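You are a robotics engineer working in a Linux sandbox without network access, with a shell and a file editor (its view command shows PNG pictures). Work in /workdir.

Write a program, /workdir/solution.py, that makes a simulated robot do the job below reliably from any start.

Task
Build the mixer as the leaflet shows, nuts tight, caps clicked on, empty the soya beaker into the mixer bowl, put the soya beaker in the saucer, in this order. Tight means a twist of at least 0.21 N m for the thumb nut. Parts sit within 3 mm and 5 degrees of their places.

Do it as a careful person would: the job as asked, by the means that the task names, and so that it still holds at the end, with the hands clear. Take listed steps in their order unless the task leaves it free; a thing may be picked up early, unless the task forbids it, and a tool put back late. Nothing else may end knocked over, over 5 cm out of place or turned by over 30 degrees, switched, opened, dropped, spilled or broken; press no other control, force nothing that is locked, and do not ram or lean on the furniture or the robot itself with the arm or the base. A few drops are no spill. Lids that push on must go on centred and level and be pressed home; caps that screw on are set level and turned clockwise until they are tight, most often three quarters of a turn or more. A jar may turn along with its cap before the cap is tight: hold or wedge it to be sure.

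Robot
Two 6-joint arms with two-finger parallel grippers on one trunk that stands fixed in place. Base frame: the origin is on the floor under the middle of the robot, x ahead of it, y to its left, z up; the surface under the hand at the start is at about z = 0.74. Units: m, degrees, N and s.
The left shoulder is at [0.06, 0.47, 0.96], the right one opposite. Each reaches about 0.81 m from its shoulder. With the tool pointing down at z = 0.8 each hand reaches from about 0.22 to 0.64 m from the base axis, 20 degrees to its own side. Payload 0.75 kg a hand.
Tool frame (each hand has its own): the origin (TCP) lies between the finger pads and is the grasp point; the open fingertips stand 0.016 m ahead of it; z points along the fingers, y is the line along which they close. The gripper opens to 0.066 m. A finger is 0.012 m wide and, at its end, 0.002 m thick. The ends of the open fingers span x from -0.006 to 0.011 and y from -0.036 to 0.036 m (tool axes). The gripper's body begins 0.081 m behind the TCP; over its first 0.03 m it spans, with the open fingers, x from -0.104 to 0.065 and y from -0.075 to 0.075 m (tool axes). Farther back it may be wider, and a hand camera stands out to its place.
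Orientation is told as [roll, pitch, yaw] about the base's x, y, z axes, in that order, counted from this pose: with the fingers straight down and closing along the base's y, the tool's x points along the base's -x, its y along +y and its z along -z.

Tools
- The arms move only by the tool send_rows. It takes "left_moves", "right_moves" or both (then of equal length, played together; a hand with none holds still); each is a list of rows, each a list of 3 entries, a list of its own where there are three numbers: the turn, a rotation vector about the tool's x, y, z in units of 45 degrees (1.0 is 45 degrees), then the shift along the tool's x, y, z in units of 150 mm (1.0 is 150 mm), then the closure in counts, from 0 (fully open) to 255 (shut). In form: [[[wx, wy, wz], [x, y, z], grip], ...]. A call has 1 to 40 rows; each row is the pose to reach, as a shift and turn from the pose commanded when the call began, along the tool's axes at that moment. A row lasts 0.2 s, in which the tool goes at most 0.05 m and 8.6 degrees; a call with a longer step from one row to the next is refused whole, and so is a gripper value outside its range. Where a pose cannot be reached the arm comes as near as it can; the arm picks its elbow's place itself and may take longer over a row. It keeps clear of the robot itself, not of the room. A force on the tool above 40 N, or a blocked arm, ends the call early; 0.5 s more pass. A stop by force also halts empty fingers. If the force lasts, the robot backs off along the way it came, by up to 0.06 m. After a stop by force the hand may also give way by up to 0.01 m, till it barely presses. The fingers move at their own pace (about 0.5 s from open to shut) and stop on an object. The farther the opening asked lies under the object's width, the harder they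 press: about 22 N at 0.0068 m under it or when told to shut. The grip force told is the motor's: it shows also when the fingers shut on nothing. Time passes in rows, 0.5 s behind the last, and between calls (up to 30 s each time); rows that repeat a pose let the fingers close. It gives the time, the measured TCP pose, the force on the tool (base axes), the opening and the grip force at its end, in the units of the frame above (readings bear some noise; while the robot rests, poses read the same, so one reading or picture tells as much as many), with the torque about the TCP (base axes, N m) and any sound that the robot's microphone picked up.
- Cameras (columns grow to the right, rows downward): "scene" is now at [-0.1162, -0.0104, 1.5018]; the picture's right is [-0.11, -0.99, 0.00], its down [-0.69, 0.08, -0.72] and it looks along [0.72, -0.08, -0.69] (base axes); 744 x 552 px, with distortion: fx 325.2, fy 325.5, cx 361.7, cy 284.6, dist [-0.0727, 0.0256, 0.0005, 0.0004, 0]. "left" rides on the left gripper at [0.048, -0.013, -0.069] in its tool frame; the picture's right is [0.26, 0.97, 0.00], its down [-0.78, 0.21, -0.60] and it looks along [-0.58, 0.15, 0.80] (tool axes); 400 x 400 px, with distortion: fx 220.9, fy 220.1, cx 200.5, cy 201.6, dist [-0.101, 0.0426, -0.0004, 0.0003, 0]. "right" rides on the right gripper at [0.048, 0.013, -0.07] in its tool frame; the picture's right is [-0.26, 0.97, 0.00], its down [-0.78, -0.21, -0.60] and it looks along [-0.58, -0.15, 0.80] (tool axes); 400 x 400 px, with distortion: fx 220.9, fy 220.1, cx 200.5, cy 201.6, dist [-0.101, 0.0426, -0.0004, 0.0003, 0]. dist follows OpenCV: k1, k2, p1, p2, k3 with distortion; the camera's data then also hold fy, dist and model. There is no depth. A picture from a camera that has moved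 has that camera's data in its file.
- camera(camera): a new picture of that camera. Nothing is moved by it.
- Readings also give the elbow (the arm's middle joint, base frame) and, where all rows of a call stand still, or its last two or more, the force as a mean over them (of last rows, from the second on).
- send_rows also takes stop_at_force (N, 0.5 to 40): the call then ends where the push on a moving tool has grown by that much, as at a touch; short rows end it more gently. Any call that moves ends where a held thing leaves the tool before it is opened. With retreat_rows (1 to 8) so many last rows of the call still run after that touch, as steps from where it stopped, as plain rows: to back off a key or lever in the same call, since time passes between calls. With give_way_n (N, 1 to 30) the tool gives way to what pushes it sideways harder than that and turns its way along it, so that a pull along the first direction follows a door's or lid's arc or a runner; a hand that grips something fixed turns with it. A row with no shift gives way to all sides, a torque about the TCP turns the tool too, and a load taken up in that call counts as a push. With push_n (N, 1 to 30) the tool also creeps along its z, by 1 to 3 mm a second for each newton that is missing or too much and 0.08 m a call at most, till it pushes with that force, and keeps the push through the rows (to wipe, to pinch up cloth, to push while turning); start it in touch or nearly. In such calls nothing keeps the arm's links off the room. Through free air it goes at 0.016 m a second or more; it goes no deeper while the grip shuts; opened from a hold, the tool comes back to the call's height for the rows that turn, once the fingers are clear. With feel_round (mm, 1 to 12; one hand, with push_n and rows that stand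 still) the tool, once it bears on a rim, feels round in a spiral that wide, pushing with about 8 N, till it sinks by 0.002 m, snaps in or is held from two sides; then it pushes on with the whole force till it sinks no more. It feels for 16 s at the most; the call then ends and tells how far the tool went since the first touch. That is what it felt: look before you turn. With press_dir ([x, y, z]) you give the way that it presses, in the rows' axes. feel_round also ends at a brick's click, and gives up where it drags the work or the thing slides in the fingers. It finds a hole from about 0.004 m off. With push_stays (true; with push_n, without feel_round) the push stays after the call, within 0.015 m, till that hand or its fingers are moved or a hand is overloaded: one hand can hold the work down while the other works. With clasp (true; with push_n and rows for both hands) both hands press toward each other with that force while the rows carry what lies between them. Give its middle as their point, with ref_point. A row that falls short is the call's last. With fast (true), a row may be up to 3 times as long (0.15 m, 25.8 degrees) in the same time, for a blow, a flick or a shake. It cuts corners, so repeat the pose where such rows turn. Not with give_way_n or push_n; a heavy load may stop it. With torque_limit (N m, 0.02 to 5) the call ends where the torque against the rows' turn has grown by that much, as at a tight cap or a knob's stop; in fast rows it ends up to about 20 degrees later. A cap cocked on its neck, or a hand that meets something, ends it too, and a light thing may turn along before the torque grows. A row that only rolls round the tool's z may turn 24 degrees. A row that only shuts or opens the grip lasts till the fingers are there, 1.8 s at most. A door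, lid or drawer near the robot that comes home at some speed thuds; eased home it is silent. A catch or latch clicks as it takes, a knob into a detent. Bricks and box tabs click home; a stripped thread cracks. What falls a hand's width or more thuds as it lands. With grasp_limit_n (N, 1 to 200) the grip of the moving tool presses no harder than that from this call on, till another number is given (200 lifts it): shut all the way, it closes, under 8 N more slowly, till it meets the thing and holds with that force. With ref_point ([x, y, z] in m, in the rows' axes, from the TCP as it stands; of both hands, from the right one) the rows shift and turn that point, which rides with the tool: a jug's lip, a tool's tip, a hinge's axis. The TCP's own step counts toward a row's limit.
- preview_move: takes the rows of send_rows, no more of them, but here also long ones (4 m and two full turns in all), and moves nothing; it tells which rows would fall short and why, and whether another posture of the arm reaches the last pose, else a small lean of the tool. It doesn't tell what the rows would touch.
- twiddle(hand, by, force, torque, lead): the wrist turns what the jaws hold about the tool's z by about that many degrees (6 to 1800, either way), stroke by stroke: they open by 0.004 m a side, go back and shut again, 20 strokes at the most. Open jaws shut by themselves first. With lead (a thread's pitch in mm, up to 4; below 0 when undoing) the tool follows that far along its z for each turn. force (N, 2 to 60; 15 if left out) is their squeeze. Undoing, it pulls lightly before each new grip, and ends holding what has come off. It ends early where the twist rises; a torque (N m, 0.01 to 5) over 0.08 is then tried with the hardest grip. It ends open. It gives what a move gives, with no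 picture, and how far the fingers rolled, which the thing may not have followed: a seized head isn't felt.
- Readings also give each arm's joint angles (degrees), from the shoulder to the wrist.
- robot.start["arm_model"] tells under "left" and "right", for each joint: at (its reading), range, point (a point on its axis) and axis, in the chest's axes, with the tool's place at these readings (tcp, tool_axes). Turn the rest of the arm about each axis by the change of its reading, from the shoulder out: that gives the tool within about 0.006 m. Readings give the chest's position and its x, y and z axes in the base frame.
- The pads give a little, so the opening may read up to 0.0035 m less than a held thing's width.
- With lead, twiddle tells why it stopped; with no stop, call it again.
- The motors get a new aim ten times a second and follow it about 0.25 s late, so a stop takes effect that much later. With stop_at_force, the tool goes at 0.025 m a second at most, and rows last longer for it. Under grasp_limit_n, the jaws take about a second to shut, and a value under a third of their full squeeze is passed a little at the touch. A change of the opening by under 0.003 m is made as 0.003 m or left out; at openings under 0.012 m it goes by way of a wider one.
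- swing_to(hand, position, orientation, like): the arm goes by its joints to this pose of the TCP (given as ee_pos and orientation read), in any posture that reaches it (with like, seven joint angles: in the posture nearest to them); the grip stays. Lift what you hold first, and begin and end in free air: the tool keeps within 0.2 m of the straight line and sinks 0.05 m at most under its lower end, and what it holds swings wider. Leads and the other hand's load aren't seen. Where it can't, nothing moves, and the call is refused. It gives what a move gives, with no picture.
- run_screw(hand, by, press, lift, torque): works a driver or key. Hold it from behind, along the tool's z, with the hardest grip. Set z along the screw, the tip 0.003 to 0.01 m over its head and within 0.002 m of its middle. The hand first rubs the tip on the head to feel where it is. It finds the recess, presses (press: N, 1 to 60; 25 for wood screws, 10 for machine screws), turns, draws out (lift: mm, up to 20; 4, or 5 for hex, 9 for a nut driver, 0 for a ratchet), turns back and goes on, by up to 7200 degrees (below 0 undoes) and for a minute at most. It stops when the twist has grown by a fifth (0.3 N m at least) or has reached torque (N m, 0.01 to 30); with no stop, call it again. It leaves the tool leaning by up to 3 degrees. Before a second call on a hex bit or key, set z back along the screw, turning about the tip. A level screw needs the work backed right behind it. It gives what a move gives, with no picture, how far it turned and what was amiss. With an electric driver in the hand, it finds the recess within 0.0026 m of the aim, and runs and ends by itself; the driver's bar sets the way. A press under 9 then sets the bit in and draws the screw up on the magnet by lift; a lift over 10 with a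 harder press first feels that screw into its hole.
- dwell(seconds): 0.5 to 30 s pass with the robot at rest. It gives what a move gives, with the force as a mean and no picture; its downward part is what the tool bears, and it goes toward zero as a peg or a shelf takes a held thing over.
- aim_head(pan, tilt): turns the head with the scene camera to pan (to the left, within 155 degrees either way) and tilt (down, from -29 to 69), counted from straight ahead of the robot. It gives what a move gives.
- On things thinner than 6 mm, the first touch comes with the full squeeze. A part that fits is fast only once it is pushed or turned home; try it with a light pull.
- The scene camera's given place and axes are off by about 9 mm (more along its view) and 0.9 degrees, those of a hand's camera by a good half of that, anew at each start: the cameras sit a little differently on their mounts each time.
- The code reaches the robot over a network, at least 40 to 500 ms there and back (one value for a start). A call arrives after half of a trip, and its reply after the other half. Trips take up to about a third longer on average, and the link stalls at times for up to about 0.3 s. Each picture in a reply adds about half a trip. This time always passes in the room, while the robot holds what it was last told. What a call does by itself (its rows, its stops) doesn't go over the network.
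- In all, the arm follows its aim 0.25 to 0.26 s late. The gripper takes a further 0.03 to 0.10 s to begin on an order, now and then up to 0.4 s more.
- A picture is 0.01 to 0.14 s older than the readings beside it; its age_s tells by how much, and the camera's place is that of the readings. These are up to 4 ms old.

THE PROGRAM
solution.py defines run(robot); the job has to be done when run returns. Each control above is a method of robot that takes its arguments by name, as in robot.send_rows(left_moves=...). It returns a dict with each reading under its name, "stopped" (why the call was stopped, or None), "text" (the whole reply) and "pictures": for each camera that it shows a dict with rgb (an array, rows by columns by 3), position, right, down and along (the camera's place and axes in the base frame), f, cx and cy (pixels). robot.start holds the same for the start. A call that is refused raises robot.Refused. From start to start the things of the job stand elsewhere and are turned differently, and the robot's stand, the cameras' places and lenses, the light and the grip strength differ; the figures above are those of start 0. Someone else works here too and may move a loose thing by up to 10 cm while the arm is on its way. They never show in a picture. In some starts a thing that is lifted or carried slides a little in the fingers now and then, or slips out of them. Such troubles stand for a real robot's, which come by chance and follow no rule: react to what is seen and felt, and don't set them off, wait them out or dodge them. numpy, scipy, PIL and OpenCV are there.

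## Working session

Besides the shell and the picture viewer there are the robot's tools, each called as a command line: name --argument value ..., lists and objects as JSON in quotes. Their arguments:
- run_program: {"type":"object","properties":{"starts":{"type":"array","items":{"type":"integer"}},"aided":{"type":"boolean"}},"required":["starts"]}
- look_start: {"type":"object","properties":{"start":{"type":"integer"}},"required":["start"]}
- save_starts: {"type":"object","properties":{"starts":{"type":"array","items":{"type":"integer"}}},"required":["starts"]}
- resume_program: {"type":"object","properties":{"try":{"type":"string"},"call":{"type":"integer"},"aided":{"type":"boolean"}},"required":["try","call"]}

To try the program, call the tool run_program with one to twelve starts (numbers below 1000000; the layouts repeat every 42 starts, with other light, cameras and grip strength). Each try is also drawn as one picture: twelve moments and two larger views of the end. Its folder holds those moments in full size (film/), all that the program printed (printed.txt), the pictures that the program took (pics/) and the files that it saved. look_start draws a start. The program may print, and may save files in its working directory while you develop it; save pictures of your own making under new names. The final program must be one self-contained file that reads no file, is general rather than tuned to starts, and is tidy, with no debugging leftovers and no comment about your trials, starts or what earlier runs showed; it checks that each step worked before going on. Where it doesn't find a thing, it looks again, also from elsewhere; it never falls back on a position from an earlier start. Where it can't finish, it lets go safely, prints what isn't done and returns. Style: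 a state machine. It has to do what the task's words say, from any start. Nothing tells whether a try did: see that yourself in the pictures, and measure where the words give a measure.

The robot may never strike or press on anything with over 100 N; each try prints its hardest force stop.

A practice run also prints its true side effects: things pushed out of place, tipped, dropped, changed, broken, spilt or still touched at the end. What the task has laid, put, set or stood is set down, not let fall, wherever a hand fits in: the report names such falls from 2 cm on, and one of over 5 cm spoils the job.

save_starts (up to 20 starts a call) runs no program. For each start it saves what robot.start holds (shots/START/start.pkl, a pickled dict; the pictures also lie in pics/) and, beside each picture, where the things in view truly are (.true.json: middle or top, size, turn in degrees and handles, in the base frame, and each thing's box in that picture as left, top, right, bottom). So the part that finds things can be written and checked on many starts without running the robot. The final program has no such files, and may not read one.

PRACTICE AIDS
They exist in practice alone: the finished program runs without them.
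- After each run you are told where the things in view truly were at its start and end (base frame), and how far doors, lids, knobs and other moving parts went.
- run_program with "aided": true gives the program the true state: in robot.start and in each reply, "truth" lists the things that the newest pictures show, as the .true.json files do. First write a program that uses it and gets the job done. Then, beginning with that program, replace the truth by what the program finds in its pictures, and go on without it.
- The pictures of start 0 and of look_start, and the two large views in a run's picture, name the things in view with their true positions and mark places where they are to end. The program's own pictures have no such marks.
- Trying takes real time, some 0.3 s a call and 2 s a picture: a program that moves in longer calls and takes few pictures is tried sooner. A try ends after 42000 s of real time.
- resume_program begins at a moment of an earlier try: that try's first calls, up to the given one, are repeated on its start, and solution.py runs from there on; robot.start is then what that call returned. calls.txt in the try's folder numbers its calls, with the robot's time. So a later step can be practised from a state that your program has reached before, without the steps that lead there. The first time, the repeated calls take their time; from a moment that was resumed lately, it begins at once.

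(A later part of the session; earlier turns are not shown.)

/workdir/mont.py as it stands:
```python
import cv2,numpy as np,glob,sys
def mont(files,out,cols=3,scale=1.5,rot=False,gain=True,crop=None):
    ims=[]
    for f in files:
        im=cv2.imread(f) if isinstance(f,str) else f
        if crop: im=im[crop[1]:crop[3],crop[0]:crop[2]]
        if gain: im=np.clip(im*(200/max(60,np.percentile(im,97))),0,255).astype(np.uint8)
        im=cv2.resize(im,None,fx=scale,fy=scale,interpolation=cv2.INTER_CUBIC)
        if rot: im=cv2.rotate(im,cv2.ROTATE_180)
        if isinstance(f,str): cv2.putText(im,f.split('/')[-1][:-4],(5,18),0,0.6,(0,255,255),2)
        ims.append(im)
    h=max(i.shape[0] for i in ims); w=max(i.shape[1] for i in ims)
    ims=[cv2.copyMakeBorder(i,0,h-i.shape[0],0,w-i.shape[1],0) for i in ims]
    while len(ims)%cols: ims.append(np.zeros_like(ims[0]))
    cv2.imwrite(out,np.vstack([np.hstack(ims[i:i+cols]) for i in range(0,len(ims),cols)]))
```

View /workdir/v/a.png

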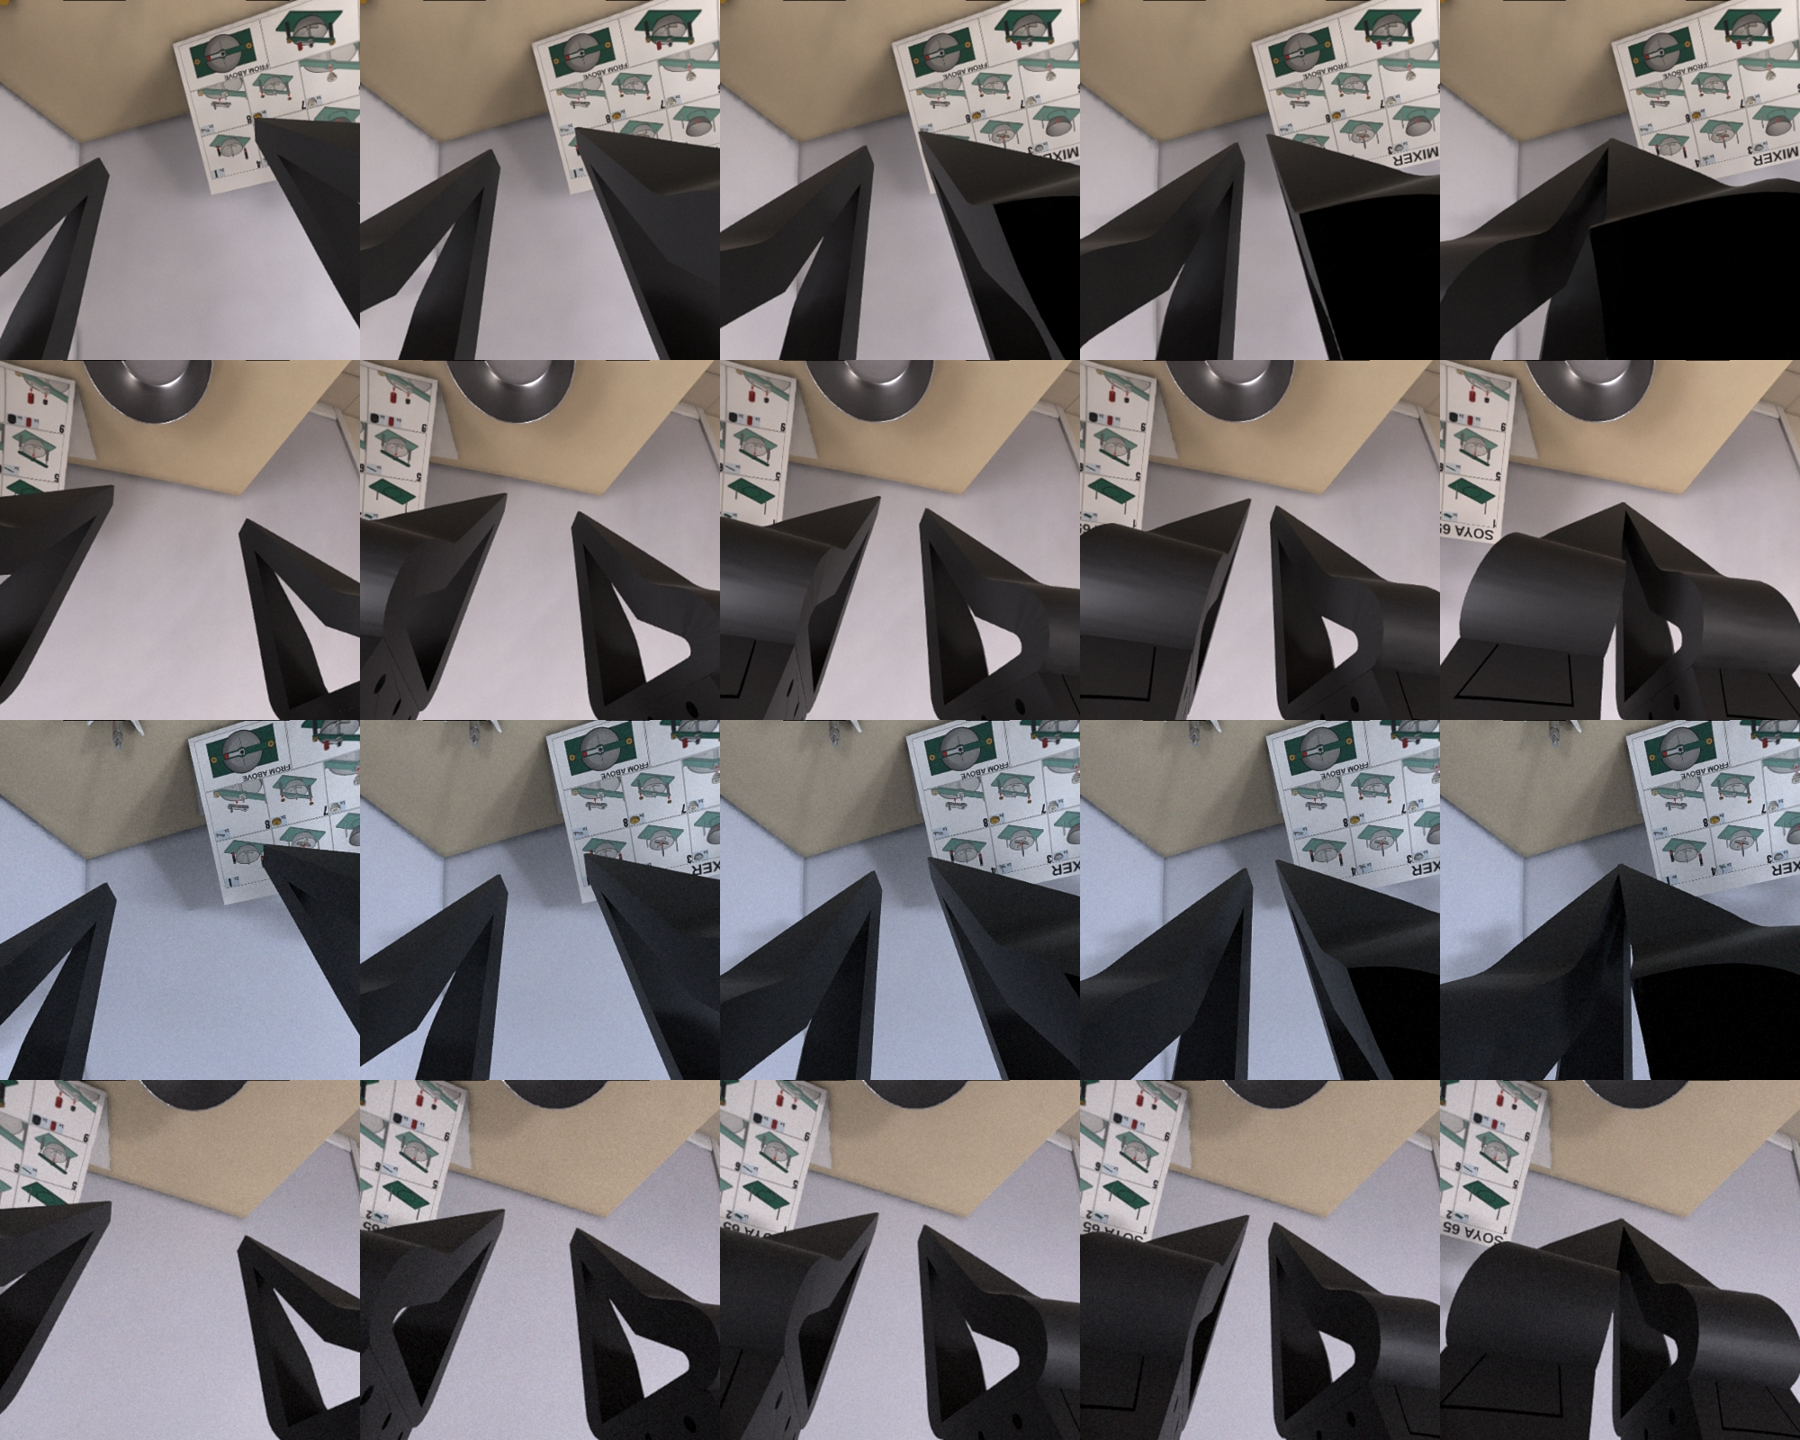

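```bash
cd /workdir; mkdir -p src; cat > src/a_geom.py <<'E'
import cv2
import numpy as np
from scipy.spatial import ConvexHull
from scipy.spatial.transform import Rotation

# ---------------------------------------------------------------------------
# Geometry
# ---------------------------------------------------------------------------

MM = 1e-3
DEG = np.pi / 180
TABLE_Z = 0.74
UP = np.array([0.0, 0.0, 1.0])
TOOL_DOWN = np.diag([-1.0, 1.0, -1.0])


def unit(v):
    v = np.asarray(v, float)
    return v / np.maximum(np.linalg.norm(v, axis=-1, keepdims=True), 1e-12)


def norm(v):
    return float(np.linalg.norm(v))


def wrap(angle, period=2 * np.pi):
    return (angle + period / 2) % period - period / 2


def cross(a, b):
    a, b = np.asarray(a), np.asarray(b)
    return a[..., [1, 2, 0]] * b[..., [2, 0, 1]] - a[..., [2, 0, 1]] * b[..., [1, 2, 0]]


def skew(v):
    return np.array([[0, -v[2], v[1]], [v[2], 0, -v[0]], [-v[1], v[0], 0]])


def rot_x(a):
    c, s = np.cos(a), np.sin(a)
    return np.array([[1, 0, 0], [0, c, -s], [0, s, c]])


def rot_y(a):
    c, s = np.cos(a), np.sin(a)
    return np.array([[c, 0, s], [0, 1, 0], [-s, 0, c]])


def rot_z(a):
    c, s = np.cos(a), np.sin(a)
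    return np.array([[c, -s, 0], [s, c, 0], [0, 0, 1]])


def rot_exp(w):
    return cv2.Rodrigues(np.asarray(w, float))[0]


def rot_log(R):
    return Rotation.from_matrix(R).as_rotvec()


def rot_between(a, b):
    """The smallest rotation that takes direction a to direction b."""
    a, b = unit(a), unit(b)
    return rot_exp(unit(cross(a, b)) * np.arctan2(norm(cross(a, b)), a @ b))


def angle_between(a, b):
    return float(np.arccos(np.clip(unit(a) @ unit(b), -1, 1)))


def heading(v):
    return float(np.arctan2(v[1], v[0]))


def pose(R=None, p=(0, 0, 0)):
    T = np.eye(4)
    if R is not None:
        T[:3, :3] = R
    T[:3, 3] = p
    return T


def inv(T):
    return pose(T[:3, :3].T, -T[:3, :3].T @ T[:3, 3])


def apply(T, points):
    return np.asarray(points) @ T[:3, :3].T + T[:3, 3]


def nudged(T, d):
    """T shifted by d[:3] and turned by d[3:] about its own origin, in its parent's axes."""
    return pose(rot_exp(d[3:]) @ T[:3, :3], T[:3, 3] + d[:3])


def pose_gap(A, B):
    """The nudge that takes B to A."""
    return np.r_[A[:3, 3] - B[:3, 3], rot_log(A[:3, :3] @ B[:3, :3].T)]


def twist_map(R, origin):
    """Maps a nudge about origin, told in the axes R, to a twist about the base origin."""
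    A = np.zeros((6, 6))
    A[:3, :3] = A[3:, 3:] = R
    A[:3, 3:] = skew(origin) @ R
    return A
E
cat > src/b_shape.py <<'E'


# ---------------------------------------------------------------------------
# Shapes: unions of convex solids, with the edges that a camera can see
# ---------------------------------------------------------------------------

class Shape:
    """A rigid shape, built in millimetres from convex polyhedra and turned pieces."""

    def __init__(self, step=1.0):
        self.step = step
        self.pieces = []
        self.cones = []
        self.solids = []
        self.corners = []

    def _edge(self, points, tangent, n1, n2, material, bevel, crease):
        count = len(points)
        spacing = norm(points[1] - points[0]) if count > 1 else self.step
        self.pieces.append(np.column_stack(
            [points * MM] + [np.broadcast_to(v, (count, 3)) for v in (tangent, n1, n2)] +
            [np.full(count, v) for v in (spacing * MM, bevel * MM, MATERIALS.index(material),
                                         crease, len(self.pieces))]))

    def _solid(self, points, hollow=False):
        planes = ConvexHull(points * MM).equations
        planes = planes[np.unique(np.round(planes, 5) + 0.0, axis=0, return_index=True)[1]]
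        self.solids.append((planes[np.argsort(-planes[:, 2])], hollow))
        self.corners.append(points * MM)

    def hull(self, points, material, bevel=0.0, creases=False):
        points = np.array(points, float)
        self._solid(points)
        hull = ConvexHull(points)
        for i, (face, neighbours) in enumerate(zip(hull.simplices, hull.neighbors)):
            for k, j in enumerate(neighbours):
                n1, n2 = hull.equations[i, :3], hull.equations[j, :3]
                if material and j > i and n1 @ n2 < 0.995:
                    a, b = points[np.delete(face, k)]
                    count = max(2, int(norm(b - a) / self.step))
                    along = (np.arange(count) + 0.5)[:, None] / count
                    self._edge(a + along * (b - a), unit(b - a), n1, n2, material, bevel, creases)
        return self

    def box(self, x, y, z, material, **style):
        return self.hull([(a, b, c) for a in x for b in y for c in z], material, **style)

    def turned(self, profile, material, x=0.0, bevel=0.0, creases=(), solid=True, hollow=False):
        """profile: (radius, z) points from the underside outwards, up and inwards again."""
        profile = np.array(profile, float)
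        centre = np.array([x, 0.0, 0.0])
        sides = unit(np.diff(profile, axis=0)[:, ::-1] * [1, -1])
        for k in range(1, len(profile) - 1):
            r, z = profile[k]
            count = max(24, int(2 * np.pi * r / self.step))
            a = np.arange(count) * 2 * np.pi / count
            out = np.column_stack([np.cos(a), np.sin(a), 0 * a])
            n1, n2 = (out * s[0] + UP * s[1] for s in sides[k - 1:k + 1])
            self._edge(centre + out * r + UP * z, cross(UP, out), n1, n2, material, bevel, k in creases)
        for (low, high), side in zip(zip(profile, profile[1:]), sides):
            if side[0] > 0.3:
                self.cones.append((centre * MM, low * MM, high * MM, side, MATERIALS.index(material)))
        if solid:
            a = np.arange(16) * np.pi / 8
            self._solid(np.vstack([centre + np.column_stack([r * np.cos(a), r * np.sin(a), z + 0 * a])
                                   for r, z in profile if r > 0]), hollow)
        return self

    def finish(self):
        """Drops the edge samples that lie in the joints between solids."""
        edges = np.vstack(self.pieces)
        keep = np.ones(len(edges), bool)
        for sign in (1, -1):
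            probe = edges[:, :3] + sign * 0.4 * MM * (edges[:, 6:9] - edges[:, 9:12])
            for planes, hollow in self.solids:
                if not hollow:
                    keep &= (probe @ planes[:, :3].T + planes[:, 3]).max(1) > -0.1 * MM
        self.edges = edges[keep]
        self.corners = np.vstack(self.corners)
        self.centre = (self.corners.min(0) + self.corners.max(0)) / 2
        self.radius = np.linalg.norm(self.corners - self.centre, axis=1).max()
        return self

    def outline(self, eye):
        """Edge samples that face the eye: point, tangent, outward, spacing, material, crease, id."""
        E = self.edges
        view = unit(eye - E[:, :3])
        f1, f2 = (view * E[:, 6:9]).sum(1), (view * E[:, 9:12]).sum(1)
        rim = f1 * f2 < 0
        crease = (np.minimum(f1, f2) > 0.2) & (E[:, 15] > 0)
        E, view, crease = E[rim | crease], view[rim | crease], crease[rim | crease]
        middle = E[:, 6:9] + E[:, 9:12]
        out = unit(cross(E[:, 3:6], view))
        out *= np.sign((out * middle).sum(1, keepdims=True))
        inset = middle / (1.05 + (E[:, 6:9] * E[:, 9:12]).sum(1, keepdims=True))
        points = E[:, :3] + E[:, 13:14] * (np.where(crease[:, None], unit(middle), out) - inset)
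        rows = [np.column_stack([points, E[:, 3:6], out, E[:, 12], E[:, 14], crease, E[:, 16]])]
        for k, (centre, low, high, side, material) in enumerate(self.cones):
            d = eye - centre
            cosine = (side @ low - side[1] * d[2]) / (side[0] * max(np.hypot(d[0], d[1]), 1e-6))
            if abs(cosine) < 0.99:
                count = max(1, int(norm(high - low) / (self.step * MM)))
                r, z = (low + (np.arange(count) + 0.5)[:, None] / count * (high - low)).T
                for a in heading(d) + np.arccos(cosine) * np.array([1, -1]):
                    radial = np.array([np.cos(a), np.sin(a), 0])
                    fixed = np.r_[UP * side[0] - radial * side[1], radial * side[0] + UP * side[1],
                                  norm(high - low) / count, material, 0, -1 - k]
                    rows.append(np.column_stack([centre + np.outer(r, radial) + np.outer(z, UP),
                                                 np.tile(fixed, (count, 1))]))
        return np.vstack(rows)

    def hides(self, eye, points, margin):
        """Which points the shape, grown by margin, hides from the eye (all in its own frame)."""
        hidden = np.zeros(len(points), bool)
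        ray = points - eye
        t = np.clip(ray @ (self.centre - eye) / (ray * ray).sum(1), 0, 1)
        near = np.linalg.norm(eye + t[:, None] * ray - self.centre, axis=1) < self.radius + abs(margin)
        if not near.any():
            return hidden
        for planes, hollow in self.solids:
            start = planes[:, :3] @ eye + planes[:, 3] - margin
            rate = ray[near] @ planes[:, :3].T
            t = -start / np.where(np.abs(rate) < 1e-12, 1e-12, rate)
            entry = np.where(rate < 0, t, -np.inf)
            leave = np.where(rate >= 0, t, np.inf).min(1)
            hit = np.maximum(entry.max(1), 0) < np.minimum(leave, 1)
            if hollow:
                hit &= ~((leave > 1) & ((entry.argmax(1) == 0) | (entry.max(1) < 0)))
            hidden[near] |= hit
        return hidden
E
python3 - <<'E'
from mont import *
R='runs/006_start0/pics/'
def c(n,x,y,w=110):
    im=cv2.rotate(cv2.imread(R+n+'.png'),cv2.ROTATE_180); return im[y-w//2:y+w//2,x-w//2:x+w//2]
mont([c('010_right',228,228),c('020_right',180,115),c('022_right',140,270),c('022_right',285,250),c('035_right',212,235),c('035_right',230,345),c('052_right',195,238),c('069_right',200,195),c('042_right',178,245),c('047_right',150,295),c('074_right',115,330),c('082_left',190,270)],'v/a.png',cols=4,scale=4)
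E
```

```text
(no output)
```

View /workdir/v/a.png

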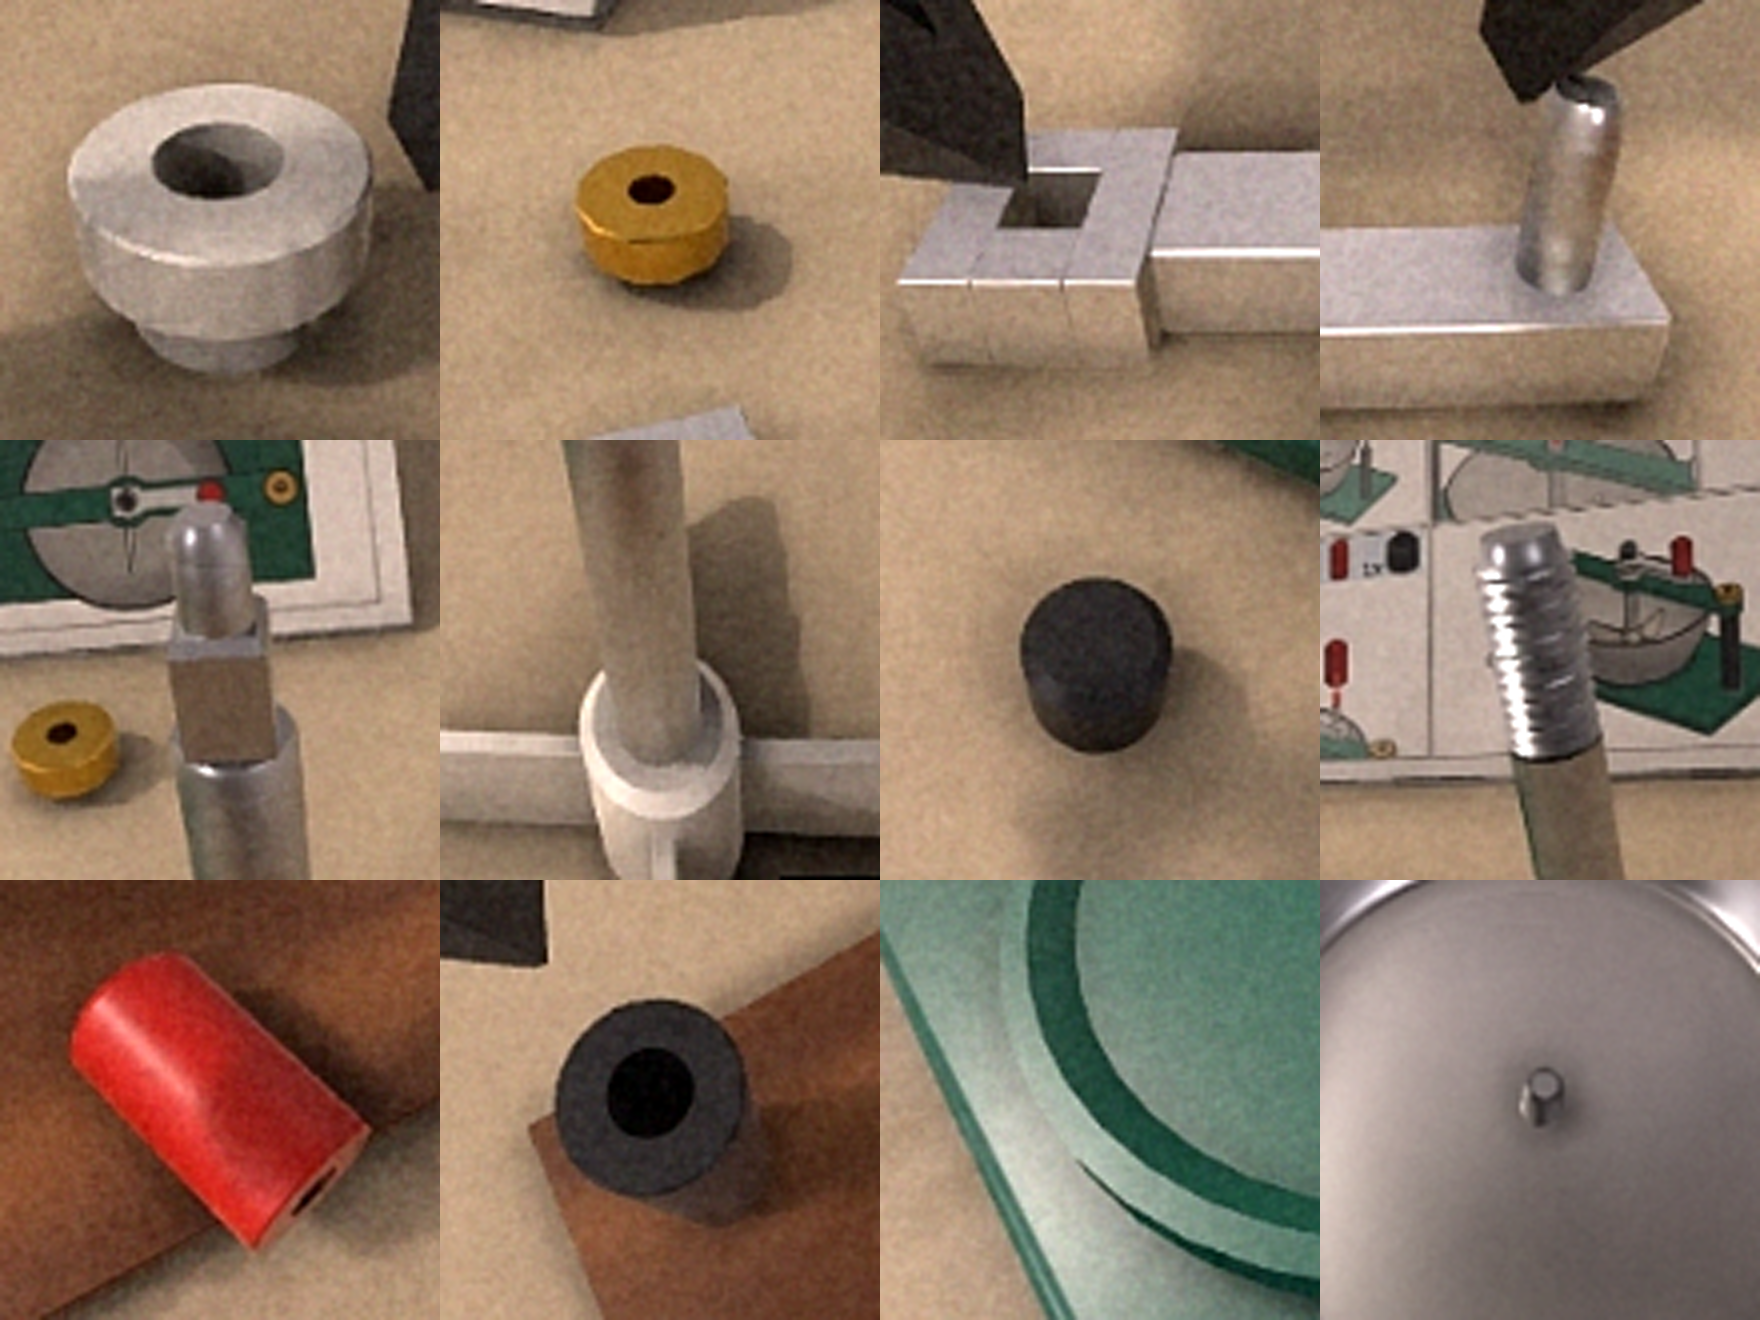

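```bash
cd /workdir && ls -la . src dev runs && cat src/a_geom.py src/b_shape.py
```

```text
.:
total 80
drwxr-xr-x  9 agent agent 4096 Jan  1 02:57 .
drwxr-xr-x 22 root  root  4096 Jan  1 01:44 ..
drwxr-xr-x  2 agent agent 4096 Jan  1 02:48 dev
-rw-r--r--  1 agent agent  870 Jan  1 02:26 mont.py
drwxr-xr-x  2 agent agent 4096 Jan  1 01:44 pics
-rw-r--r--  1 agent agent 1205 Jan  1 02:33 plot.py
-rw-r--r--  1 agent agent  837 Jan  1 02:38 reach.py
drwxr-xr-x 17 agent agent 4096 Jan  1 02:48 runs
drwxr-xr-x 54 agent agent 4096 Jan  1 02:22 shots
-rw-r--r--  1 agent agent 5654 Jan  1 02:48 solution.py
drwxr-xr-x  2 agent agent 4096 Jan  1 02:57 src
drwxr-xr-x  3 agent agent 4096 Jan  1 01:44 start0
-rw-r--r--  1 agent agent 1047 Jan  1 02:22 stats.py
-rw-r--r--  1 agent agent 1061 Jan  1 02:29 t1.py
-rw-r--r--  1 agent agent 1161 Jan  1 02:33 t2.py
-rw-r--r--  1 agent agent  452 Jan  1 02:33 t3.py
-rw-r--r--  1 agent agent  425 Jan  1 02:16 tab.py
drwxr-xr-x  2 agent agent 4096 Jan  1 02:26 v

dev:
total 52
drwxr-xr-x 2 agent agent 4096 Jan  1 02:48 .
drwxr-xr-x 9 agent agent 4096 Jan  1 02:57 ..
-rw-r--r-- 1 agent agent 1400 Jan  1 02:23 base0.py
-rw-r--r-- 1 agent agent 1644 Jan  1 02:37 carm.py
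-rw-r--r-- 1 agent agent  452 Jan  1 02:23 e1.py
-rw-r--r-- 1 agent agent 1340 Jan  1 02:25 e2.py
-rw-r--r-- 1 agent agent 1671 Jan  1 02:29 e3.py
-rw-r--r-- 1 agent agent  675 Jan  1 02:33 e4.py
-rw-r--r-- 1 agent agent 1007 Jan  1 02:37 e5.py
-rw-r--r-- 1 agent agent  692 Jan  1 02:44 e6.py
-rw-r--r-- 1 agent agent 3293 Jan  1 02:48 e7.py
-rw-r--r-- 1 agent agent  863 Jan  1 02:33 jarm.py
-rw-r--r-- 1 agent agent 2361 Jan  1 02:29 kin.py

runs:
total 68
drwxr-xr-x 17 agent agent 4096 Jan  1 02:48 .
drwxr-xr-x  9 agent agent 4096 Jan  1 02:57 ..
drwxr-xr-x  3 agent agent 4096 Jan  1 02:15 002_start1
drwxr-xr-x  4 agent agent 4096 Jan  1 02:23 005_start0
drwxr-xr-x  4 agent agent 4096 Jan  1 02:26 006_start0
drwxr-xr-x  4 agent agent 4096 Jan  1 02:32 007_start0
drwxr-xr-x  4 agent agent 4096 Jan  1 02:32 007_start1
drwxr-xr-x  4 agent agent 4096 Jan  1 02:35 008_start1
drwxr-xr-x  4 agent agent 4096 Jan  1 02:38 009_start1
drwxr-xr-x  4 agent agent 4096 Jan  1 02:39 010_start1
drwxr-xr-x  4 agent agent 4096 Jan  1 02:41 011_start1
drwxr-xr-x  4 agent agent 4096 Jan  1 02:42 012_start1
drwxr-xr-x  4 agent agent 4096 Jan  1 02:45 013_start1
drwxr-xr-x  4 agent agent 4096 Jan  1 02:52 014_start1
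drwxr-xr-x  4 agent agent 4096 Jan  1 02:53 014_start17
drwxr-xr-x  4 agent agent 4096 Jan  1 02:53 014_start7
drwxr-xr-x  4 agent agent 4096 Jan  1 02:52 014_start8

src:
total 20
drwxr-xr-x 2 agent agent 4096 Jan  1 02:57 .
drwxr-xr-x 9 agent agent 4096 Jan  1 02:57 ..
-rw-r--r-- 1 agent agent 2490 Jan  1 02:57 a_geom.py
-rw-r--r-- 1 agent agent 6874 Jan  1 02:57 b_shape.py
import cv2
import numpy as np
from scipy.spatial import ConvexHull
from scipy.spatial.transform import Rotation

# ---------------------------------------------------------------------------
# Geometry
# ---------------------------------------------------------------------------

MM = 1e-3
DEG = np.pi / 180
TABLE_Z = 0.74
UP = np.array([0.0, 0.0, 1.0])
TOOL_DOWN = np.diag([-1.0, 1.0, -1.0])


def unit(v):
    v = np.asarray(v, float)
    return v / np.maximum(np.linalg.norm(v, axis=-1, keepdims=True), 1e-12)


def norm(v):
    return float(np.linalg.norm(v))


def wrap(angle, period=2 * np.pi):
    return (angle + period / 2) % period - period / 2


def cross(a, b):
    a, b = np.asarray(a), np.asarray(b)
    return a[..., [1, 2, 0]] * b[..., [2, 0, 1]] - a[..., [2, 0, 1]] * b[..., [1, 2, 0]]


def skew(v):
    return np.array([[0, -v[2], v[1]], [v[2], 0, -v[0]], [-v[1], v[0], 0]])


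def rot_x(a):
    c, s = np.cos(a), np.sin(a)
    return np.array([[1, 0, 0], [0, c, -s], [0, s, c]])


def rot_y(a):
    c, s = np.cos(a), np.sin(a)
    return np.array([[c, 0, s], [0, 1, 0], [-s, 0, c]])


def rot_z(a):
    c, s = np.cos(a), np.sin(a)
    return np.array([[c, -s, 0], [s, c, 0], [0, 0, 1]])


def rot_exp(w):
    return cv2.Rodrigues(np.asarray(w, float))[0]


def rot_log(R):
    return Rotation.from_matrix(R).as_rotvec()


def rot_between(a, b):
    """The smallest rotation that takes direction a to direction b."""
    a, b = unit(a), unit(b)
    return rot_exp(unit(cross(a, b)) * np.arctan2(norm(cross(a, b)), a @ b))


def angle_between(a, b):
    return float(np.arccos(np.clip(unit(a) @ unit(b), -1, 1)))


def heading(v):
    return float(np.arctan2(v[1], v[0]))


def pose(R=None, p=(0, 0, 0)):
    T = np.eye(4)
    if R is not None:
        T[:3, :3] = R
    T[:3, 3] = p
    return T


def inv(T):
    return pose(T[:3, :3].T, -T[:3, :3].T @ T[:3, 3])


def apply(T, points):
    return np.asarray(points) @ T[:3, :3].T + T[:3, 3]


def nudged(T, d):
    """T shifted by d[:3] and turned by d[3:] about its own origin, in its parent's axes."""
    return pose(rot_exp(d[3:]) @ T[:3, :3], T[:3, 3] + d[:3])


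def pose_gap(A, B):
    """The nudge that takes B to A."""
    return np.r_[A[:3, 3] - B[:3, 3], rot_log(A[:3, :3] @ B[:3, :3].T)]


def twist_map(R, origin):
    """Maps a nudge about origin, told in the axes R, to a twist about the base origin."""
    A = np.zeros((6, 6))
    A[:3, :3] = A[3:, 3:] = R
    A[:3, 3:] = skew(origin) @ R
    return A


# ---------------------------------------------------------------------------
# Shapes: unions of convex solids, with the edges that a camera can see
# ---------------------------------------------------------------------------

class Shape:
    """A rigid shape, built in millimetres from convex polyhedra and turned pieces."""

    def __init__(self, step=1.0):
        self.step = step
        self.pieces = []
        self.cones = []
        self.solids = []
        self.corners = []

    def _edge(self, points, tangent, n1, n2, material, bevel, crease):
        count = len(points)
        spacing = norm(points[1] - points[0]) if count > 1 else self.step
        self.pieces.append(np.column_stack(
            [points * MM] + [np.broadcast_to(v, (count, 3)) for v in (tangent, n1, n2)] +
            [np.full(count, v) for v in (spacing * MM, bevel * MM, MATERIALS.index(material),
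                                         crease, len(self.pieces))]))

    def _solid(self, points, hollow=False):
        planes = ConvexHull(points * MM).equations
        planes = planes[np.unique(np.round(planes, 5) + 0.0, axis=0, return_index=True)[1]]
        self.solids.append((planes[np.argsort(-planes[:, 2])], hollow))
        self.corners.append(points * MM)

    def hull(self, points, material, bevel=0.0, creases=False):
        points = np.array(points, float)
        self._solid(points)
        hull = ConvexHull(points)
        for i, (face, neighbours) in enumerate(zip(hull.simplices, hull.neighbors)):
            for k, j in enumerate(neighbours):
                n1, n2 = hull.equations[i, :3], hull.equations[j, :3]
                if material and j > i and n1 @ n2 < 0.995:
                    a, b = points[np.delete(face, k)]
                    count = max(2, int(norm(b - a) / self.step))
                    along = (np.arange(count) + 0.5)[:, None] / count
                    self._edge(a + along * (b - a), unit(b - a), n1, n2, material, bevel, creases)
        return self

    def box(self, x, y, z, material, **style):
        return self.hull([(a, b, c) for a in x for b in y for c in z], material, **style)

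    def turned(self, profile, material, x=0.0, bevel=0.0, creases=(), solid=True, hollow=False):
        """profile: (radius, z) points from the underside outwards, up and inwards again."""
        profile = np.array(profile, float)
        centre = np.array([x, 0.0, 0.0])
        sides = unit(np.diff(profile, axis=0)[:, ::-1] * [1, -1])
        for k in range(1, len(profile) - 1):
            r, z = profile[k]
            count = max(24, int(2 * np.pi * r / self.step))
            a = np.arange(count) * 2 * np.pi / count
            out = np.column_stack([np.cos(a), np.sin(a), 0 * a])
            n1, n2 = (out * s[0] + UP * s[1] for s in sides[k - 1:k + 1])
            self._edge(centre + out * r + UP * z, cross(UP, out), n1, n2, material, bevel, k in creases)
        for (low, high), side in zip(zip(profile, profile[1:]), sides):
            if side[0] > 0.3:
                self.cones.append((centre * MM, low * MM, high * MM, side, MATERIALS.index(material)))
        if solid:
            a = np.arange(16) * np.pi / 8
            self._solid(np.vstack([centre + np.column_stack([r * np.cos(a), r * np.sin(a), z + 0 * a])
                                   for r, z in profile if r > 0]), hollow)
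        return self

    def finish(self):
        """Drops the edge samples that lie in the joints between solids."""
        edges = np.vstack(self.pieces)
        keep = np.ones(len(edges), bool)
        for sign in (1, -1):
            probe = edges[:, :3] + sign * 0.4 * MM * (edges[:, 6:9] - edges[:, 9:12])
            for planes, hollow in self.solids:
                if not hollow:
                    keep &= (probe @ planes[:, :3].T + planes[:, 3]).max(1) > -0.1 * MM
        self.edges = edges[keep]
        self.corners = np.vstack(self.corners)
        self.centre = (self.corners.min(0) + self.corners.max(0)) / 2
        self.radius = np.linalg.norm(self.corners - self.centre, axis=1).max()
        return self

    def outline(self, eye):
        """Edge samples that face the eye: point, tangent, outward, spacing, material, crease, id."""
        E = self.edges
        view = unit(eye - E[:, :3])
        f1, f2 = (view * E[:, 6:9]).sum(1), (view * E[:, 9:12]).sum(1)
        rim = f1 * f2 < 0
        crease = (np.minimum(f1, f2) > 0.2) & (E[:, 15] > 0)
        E, view, crease = E[rim | crease], view[rim | crease], crease[rim | crease]
        middle = E[:, 6:9] + E[:, 9:12]
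        out = unit(cross(E[:, 3:6], view))
        out *= np.sign((out * middle).sum(1, keepdims=True))
        inset = middle / (1.05 + (E[:, 6:9] * E[:, 9:12]).sum(1, keepdims=True))
        points = E[:, :3] + E[:, 13:14] * (np.where(crease[:, None], unit(middle), out) - inset)
        rows = [np.column_stack([points, E[:, 3:6], out, E[:, 12], E[:, 14], crease, E[:, 16]])]
        for k, (centre, low, high, side, material) in enumerate(self.cones):
            d = eye - centre
            cosine = (side @ low - side[1] * d[2]) / (side[0] * max(np.hypot(d[0], d[1]), 1e-6))
            if abs(cosine) < 0.99:
                count = max(1, int(norm(high - low) / (self.step * MM)))
                r, z = (low + (np.arange(count) + 0.5)[:, None] / count * (high - low)).T
                for a in heading(d) + np.arccos(cosine) * np.array([1, -1]):
                    radial = np.array([np.cos(a), np.sin(a), 0])
                    fixed = np.r_[UP * side[0] - radial * side[1], radial * side[0] + UP * side[1],
                                  norm(high - low) / count, material, 0, -1 - k]
                    rows.append(np.column_stack([centre + np.outer(r, radial) + np.outer(z, UP),
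                                                 np.tile(fixed, (count, 1))]))
        return np.vstack(rows)

    def hides(self, eye, points, margin):
        """Which points the shape, grown by margin, hides from the eye (all in its own frame)."""
        hidden = np.zeros(len(points), bool)
        ray = points - eye
        t = np.clip(ray @ (self.centre - eye) / (ray * ray).sum(1), 0, 1)
        near = np.linalg.norm(eye + t[:, None] * ray - self.centre, axis=1) < self.radius + abs(margin)
        if not near.any():
            return hidden
        for planes, hollow in self.solids:
            start = planes[:, :3] @ eye + planes[:, 3] - margin
            rate = ray[near] @ planes[:, :3].T
            t = -start / np.where(np.abs(rate) < 1e-12, 1e-12, rate)
            entry = np.where(rate < 0, t, -np.inf)
            leave = np.where(rate >= 0, t, np.inf).min(1)
            hit = np.maximum(entry.max(1), 0) < np.minimum(leave, 1)
            if hollow:
                hit &= ~((leave > 1) & ((entry.argmax(1) == 0) | (entry.max(1) < 0)))
            hidden[near] |= hit
        return hidden
```

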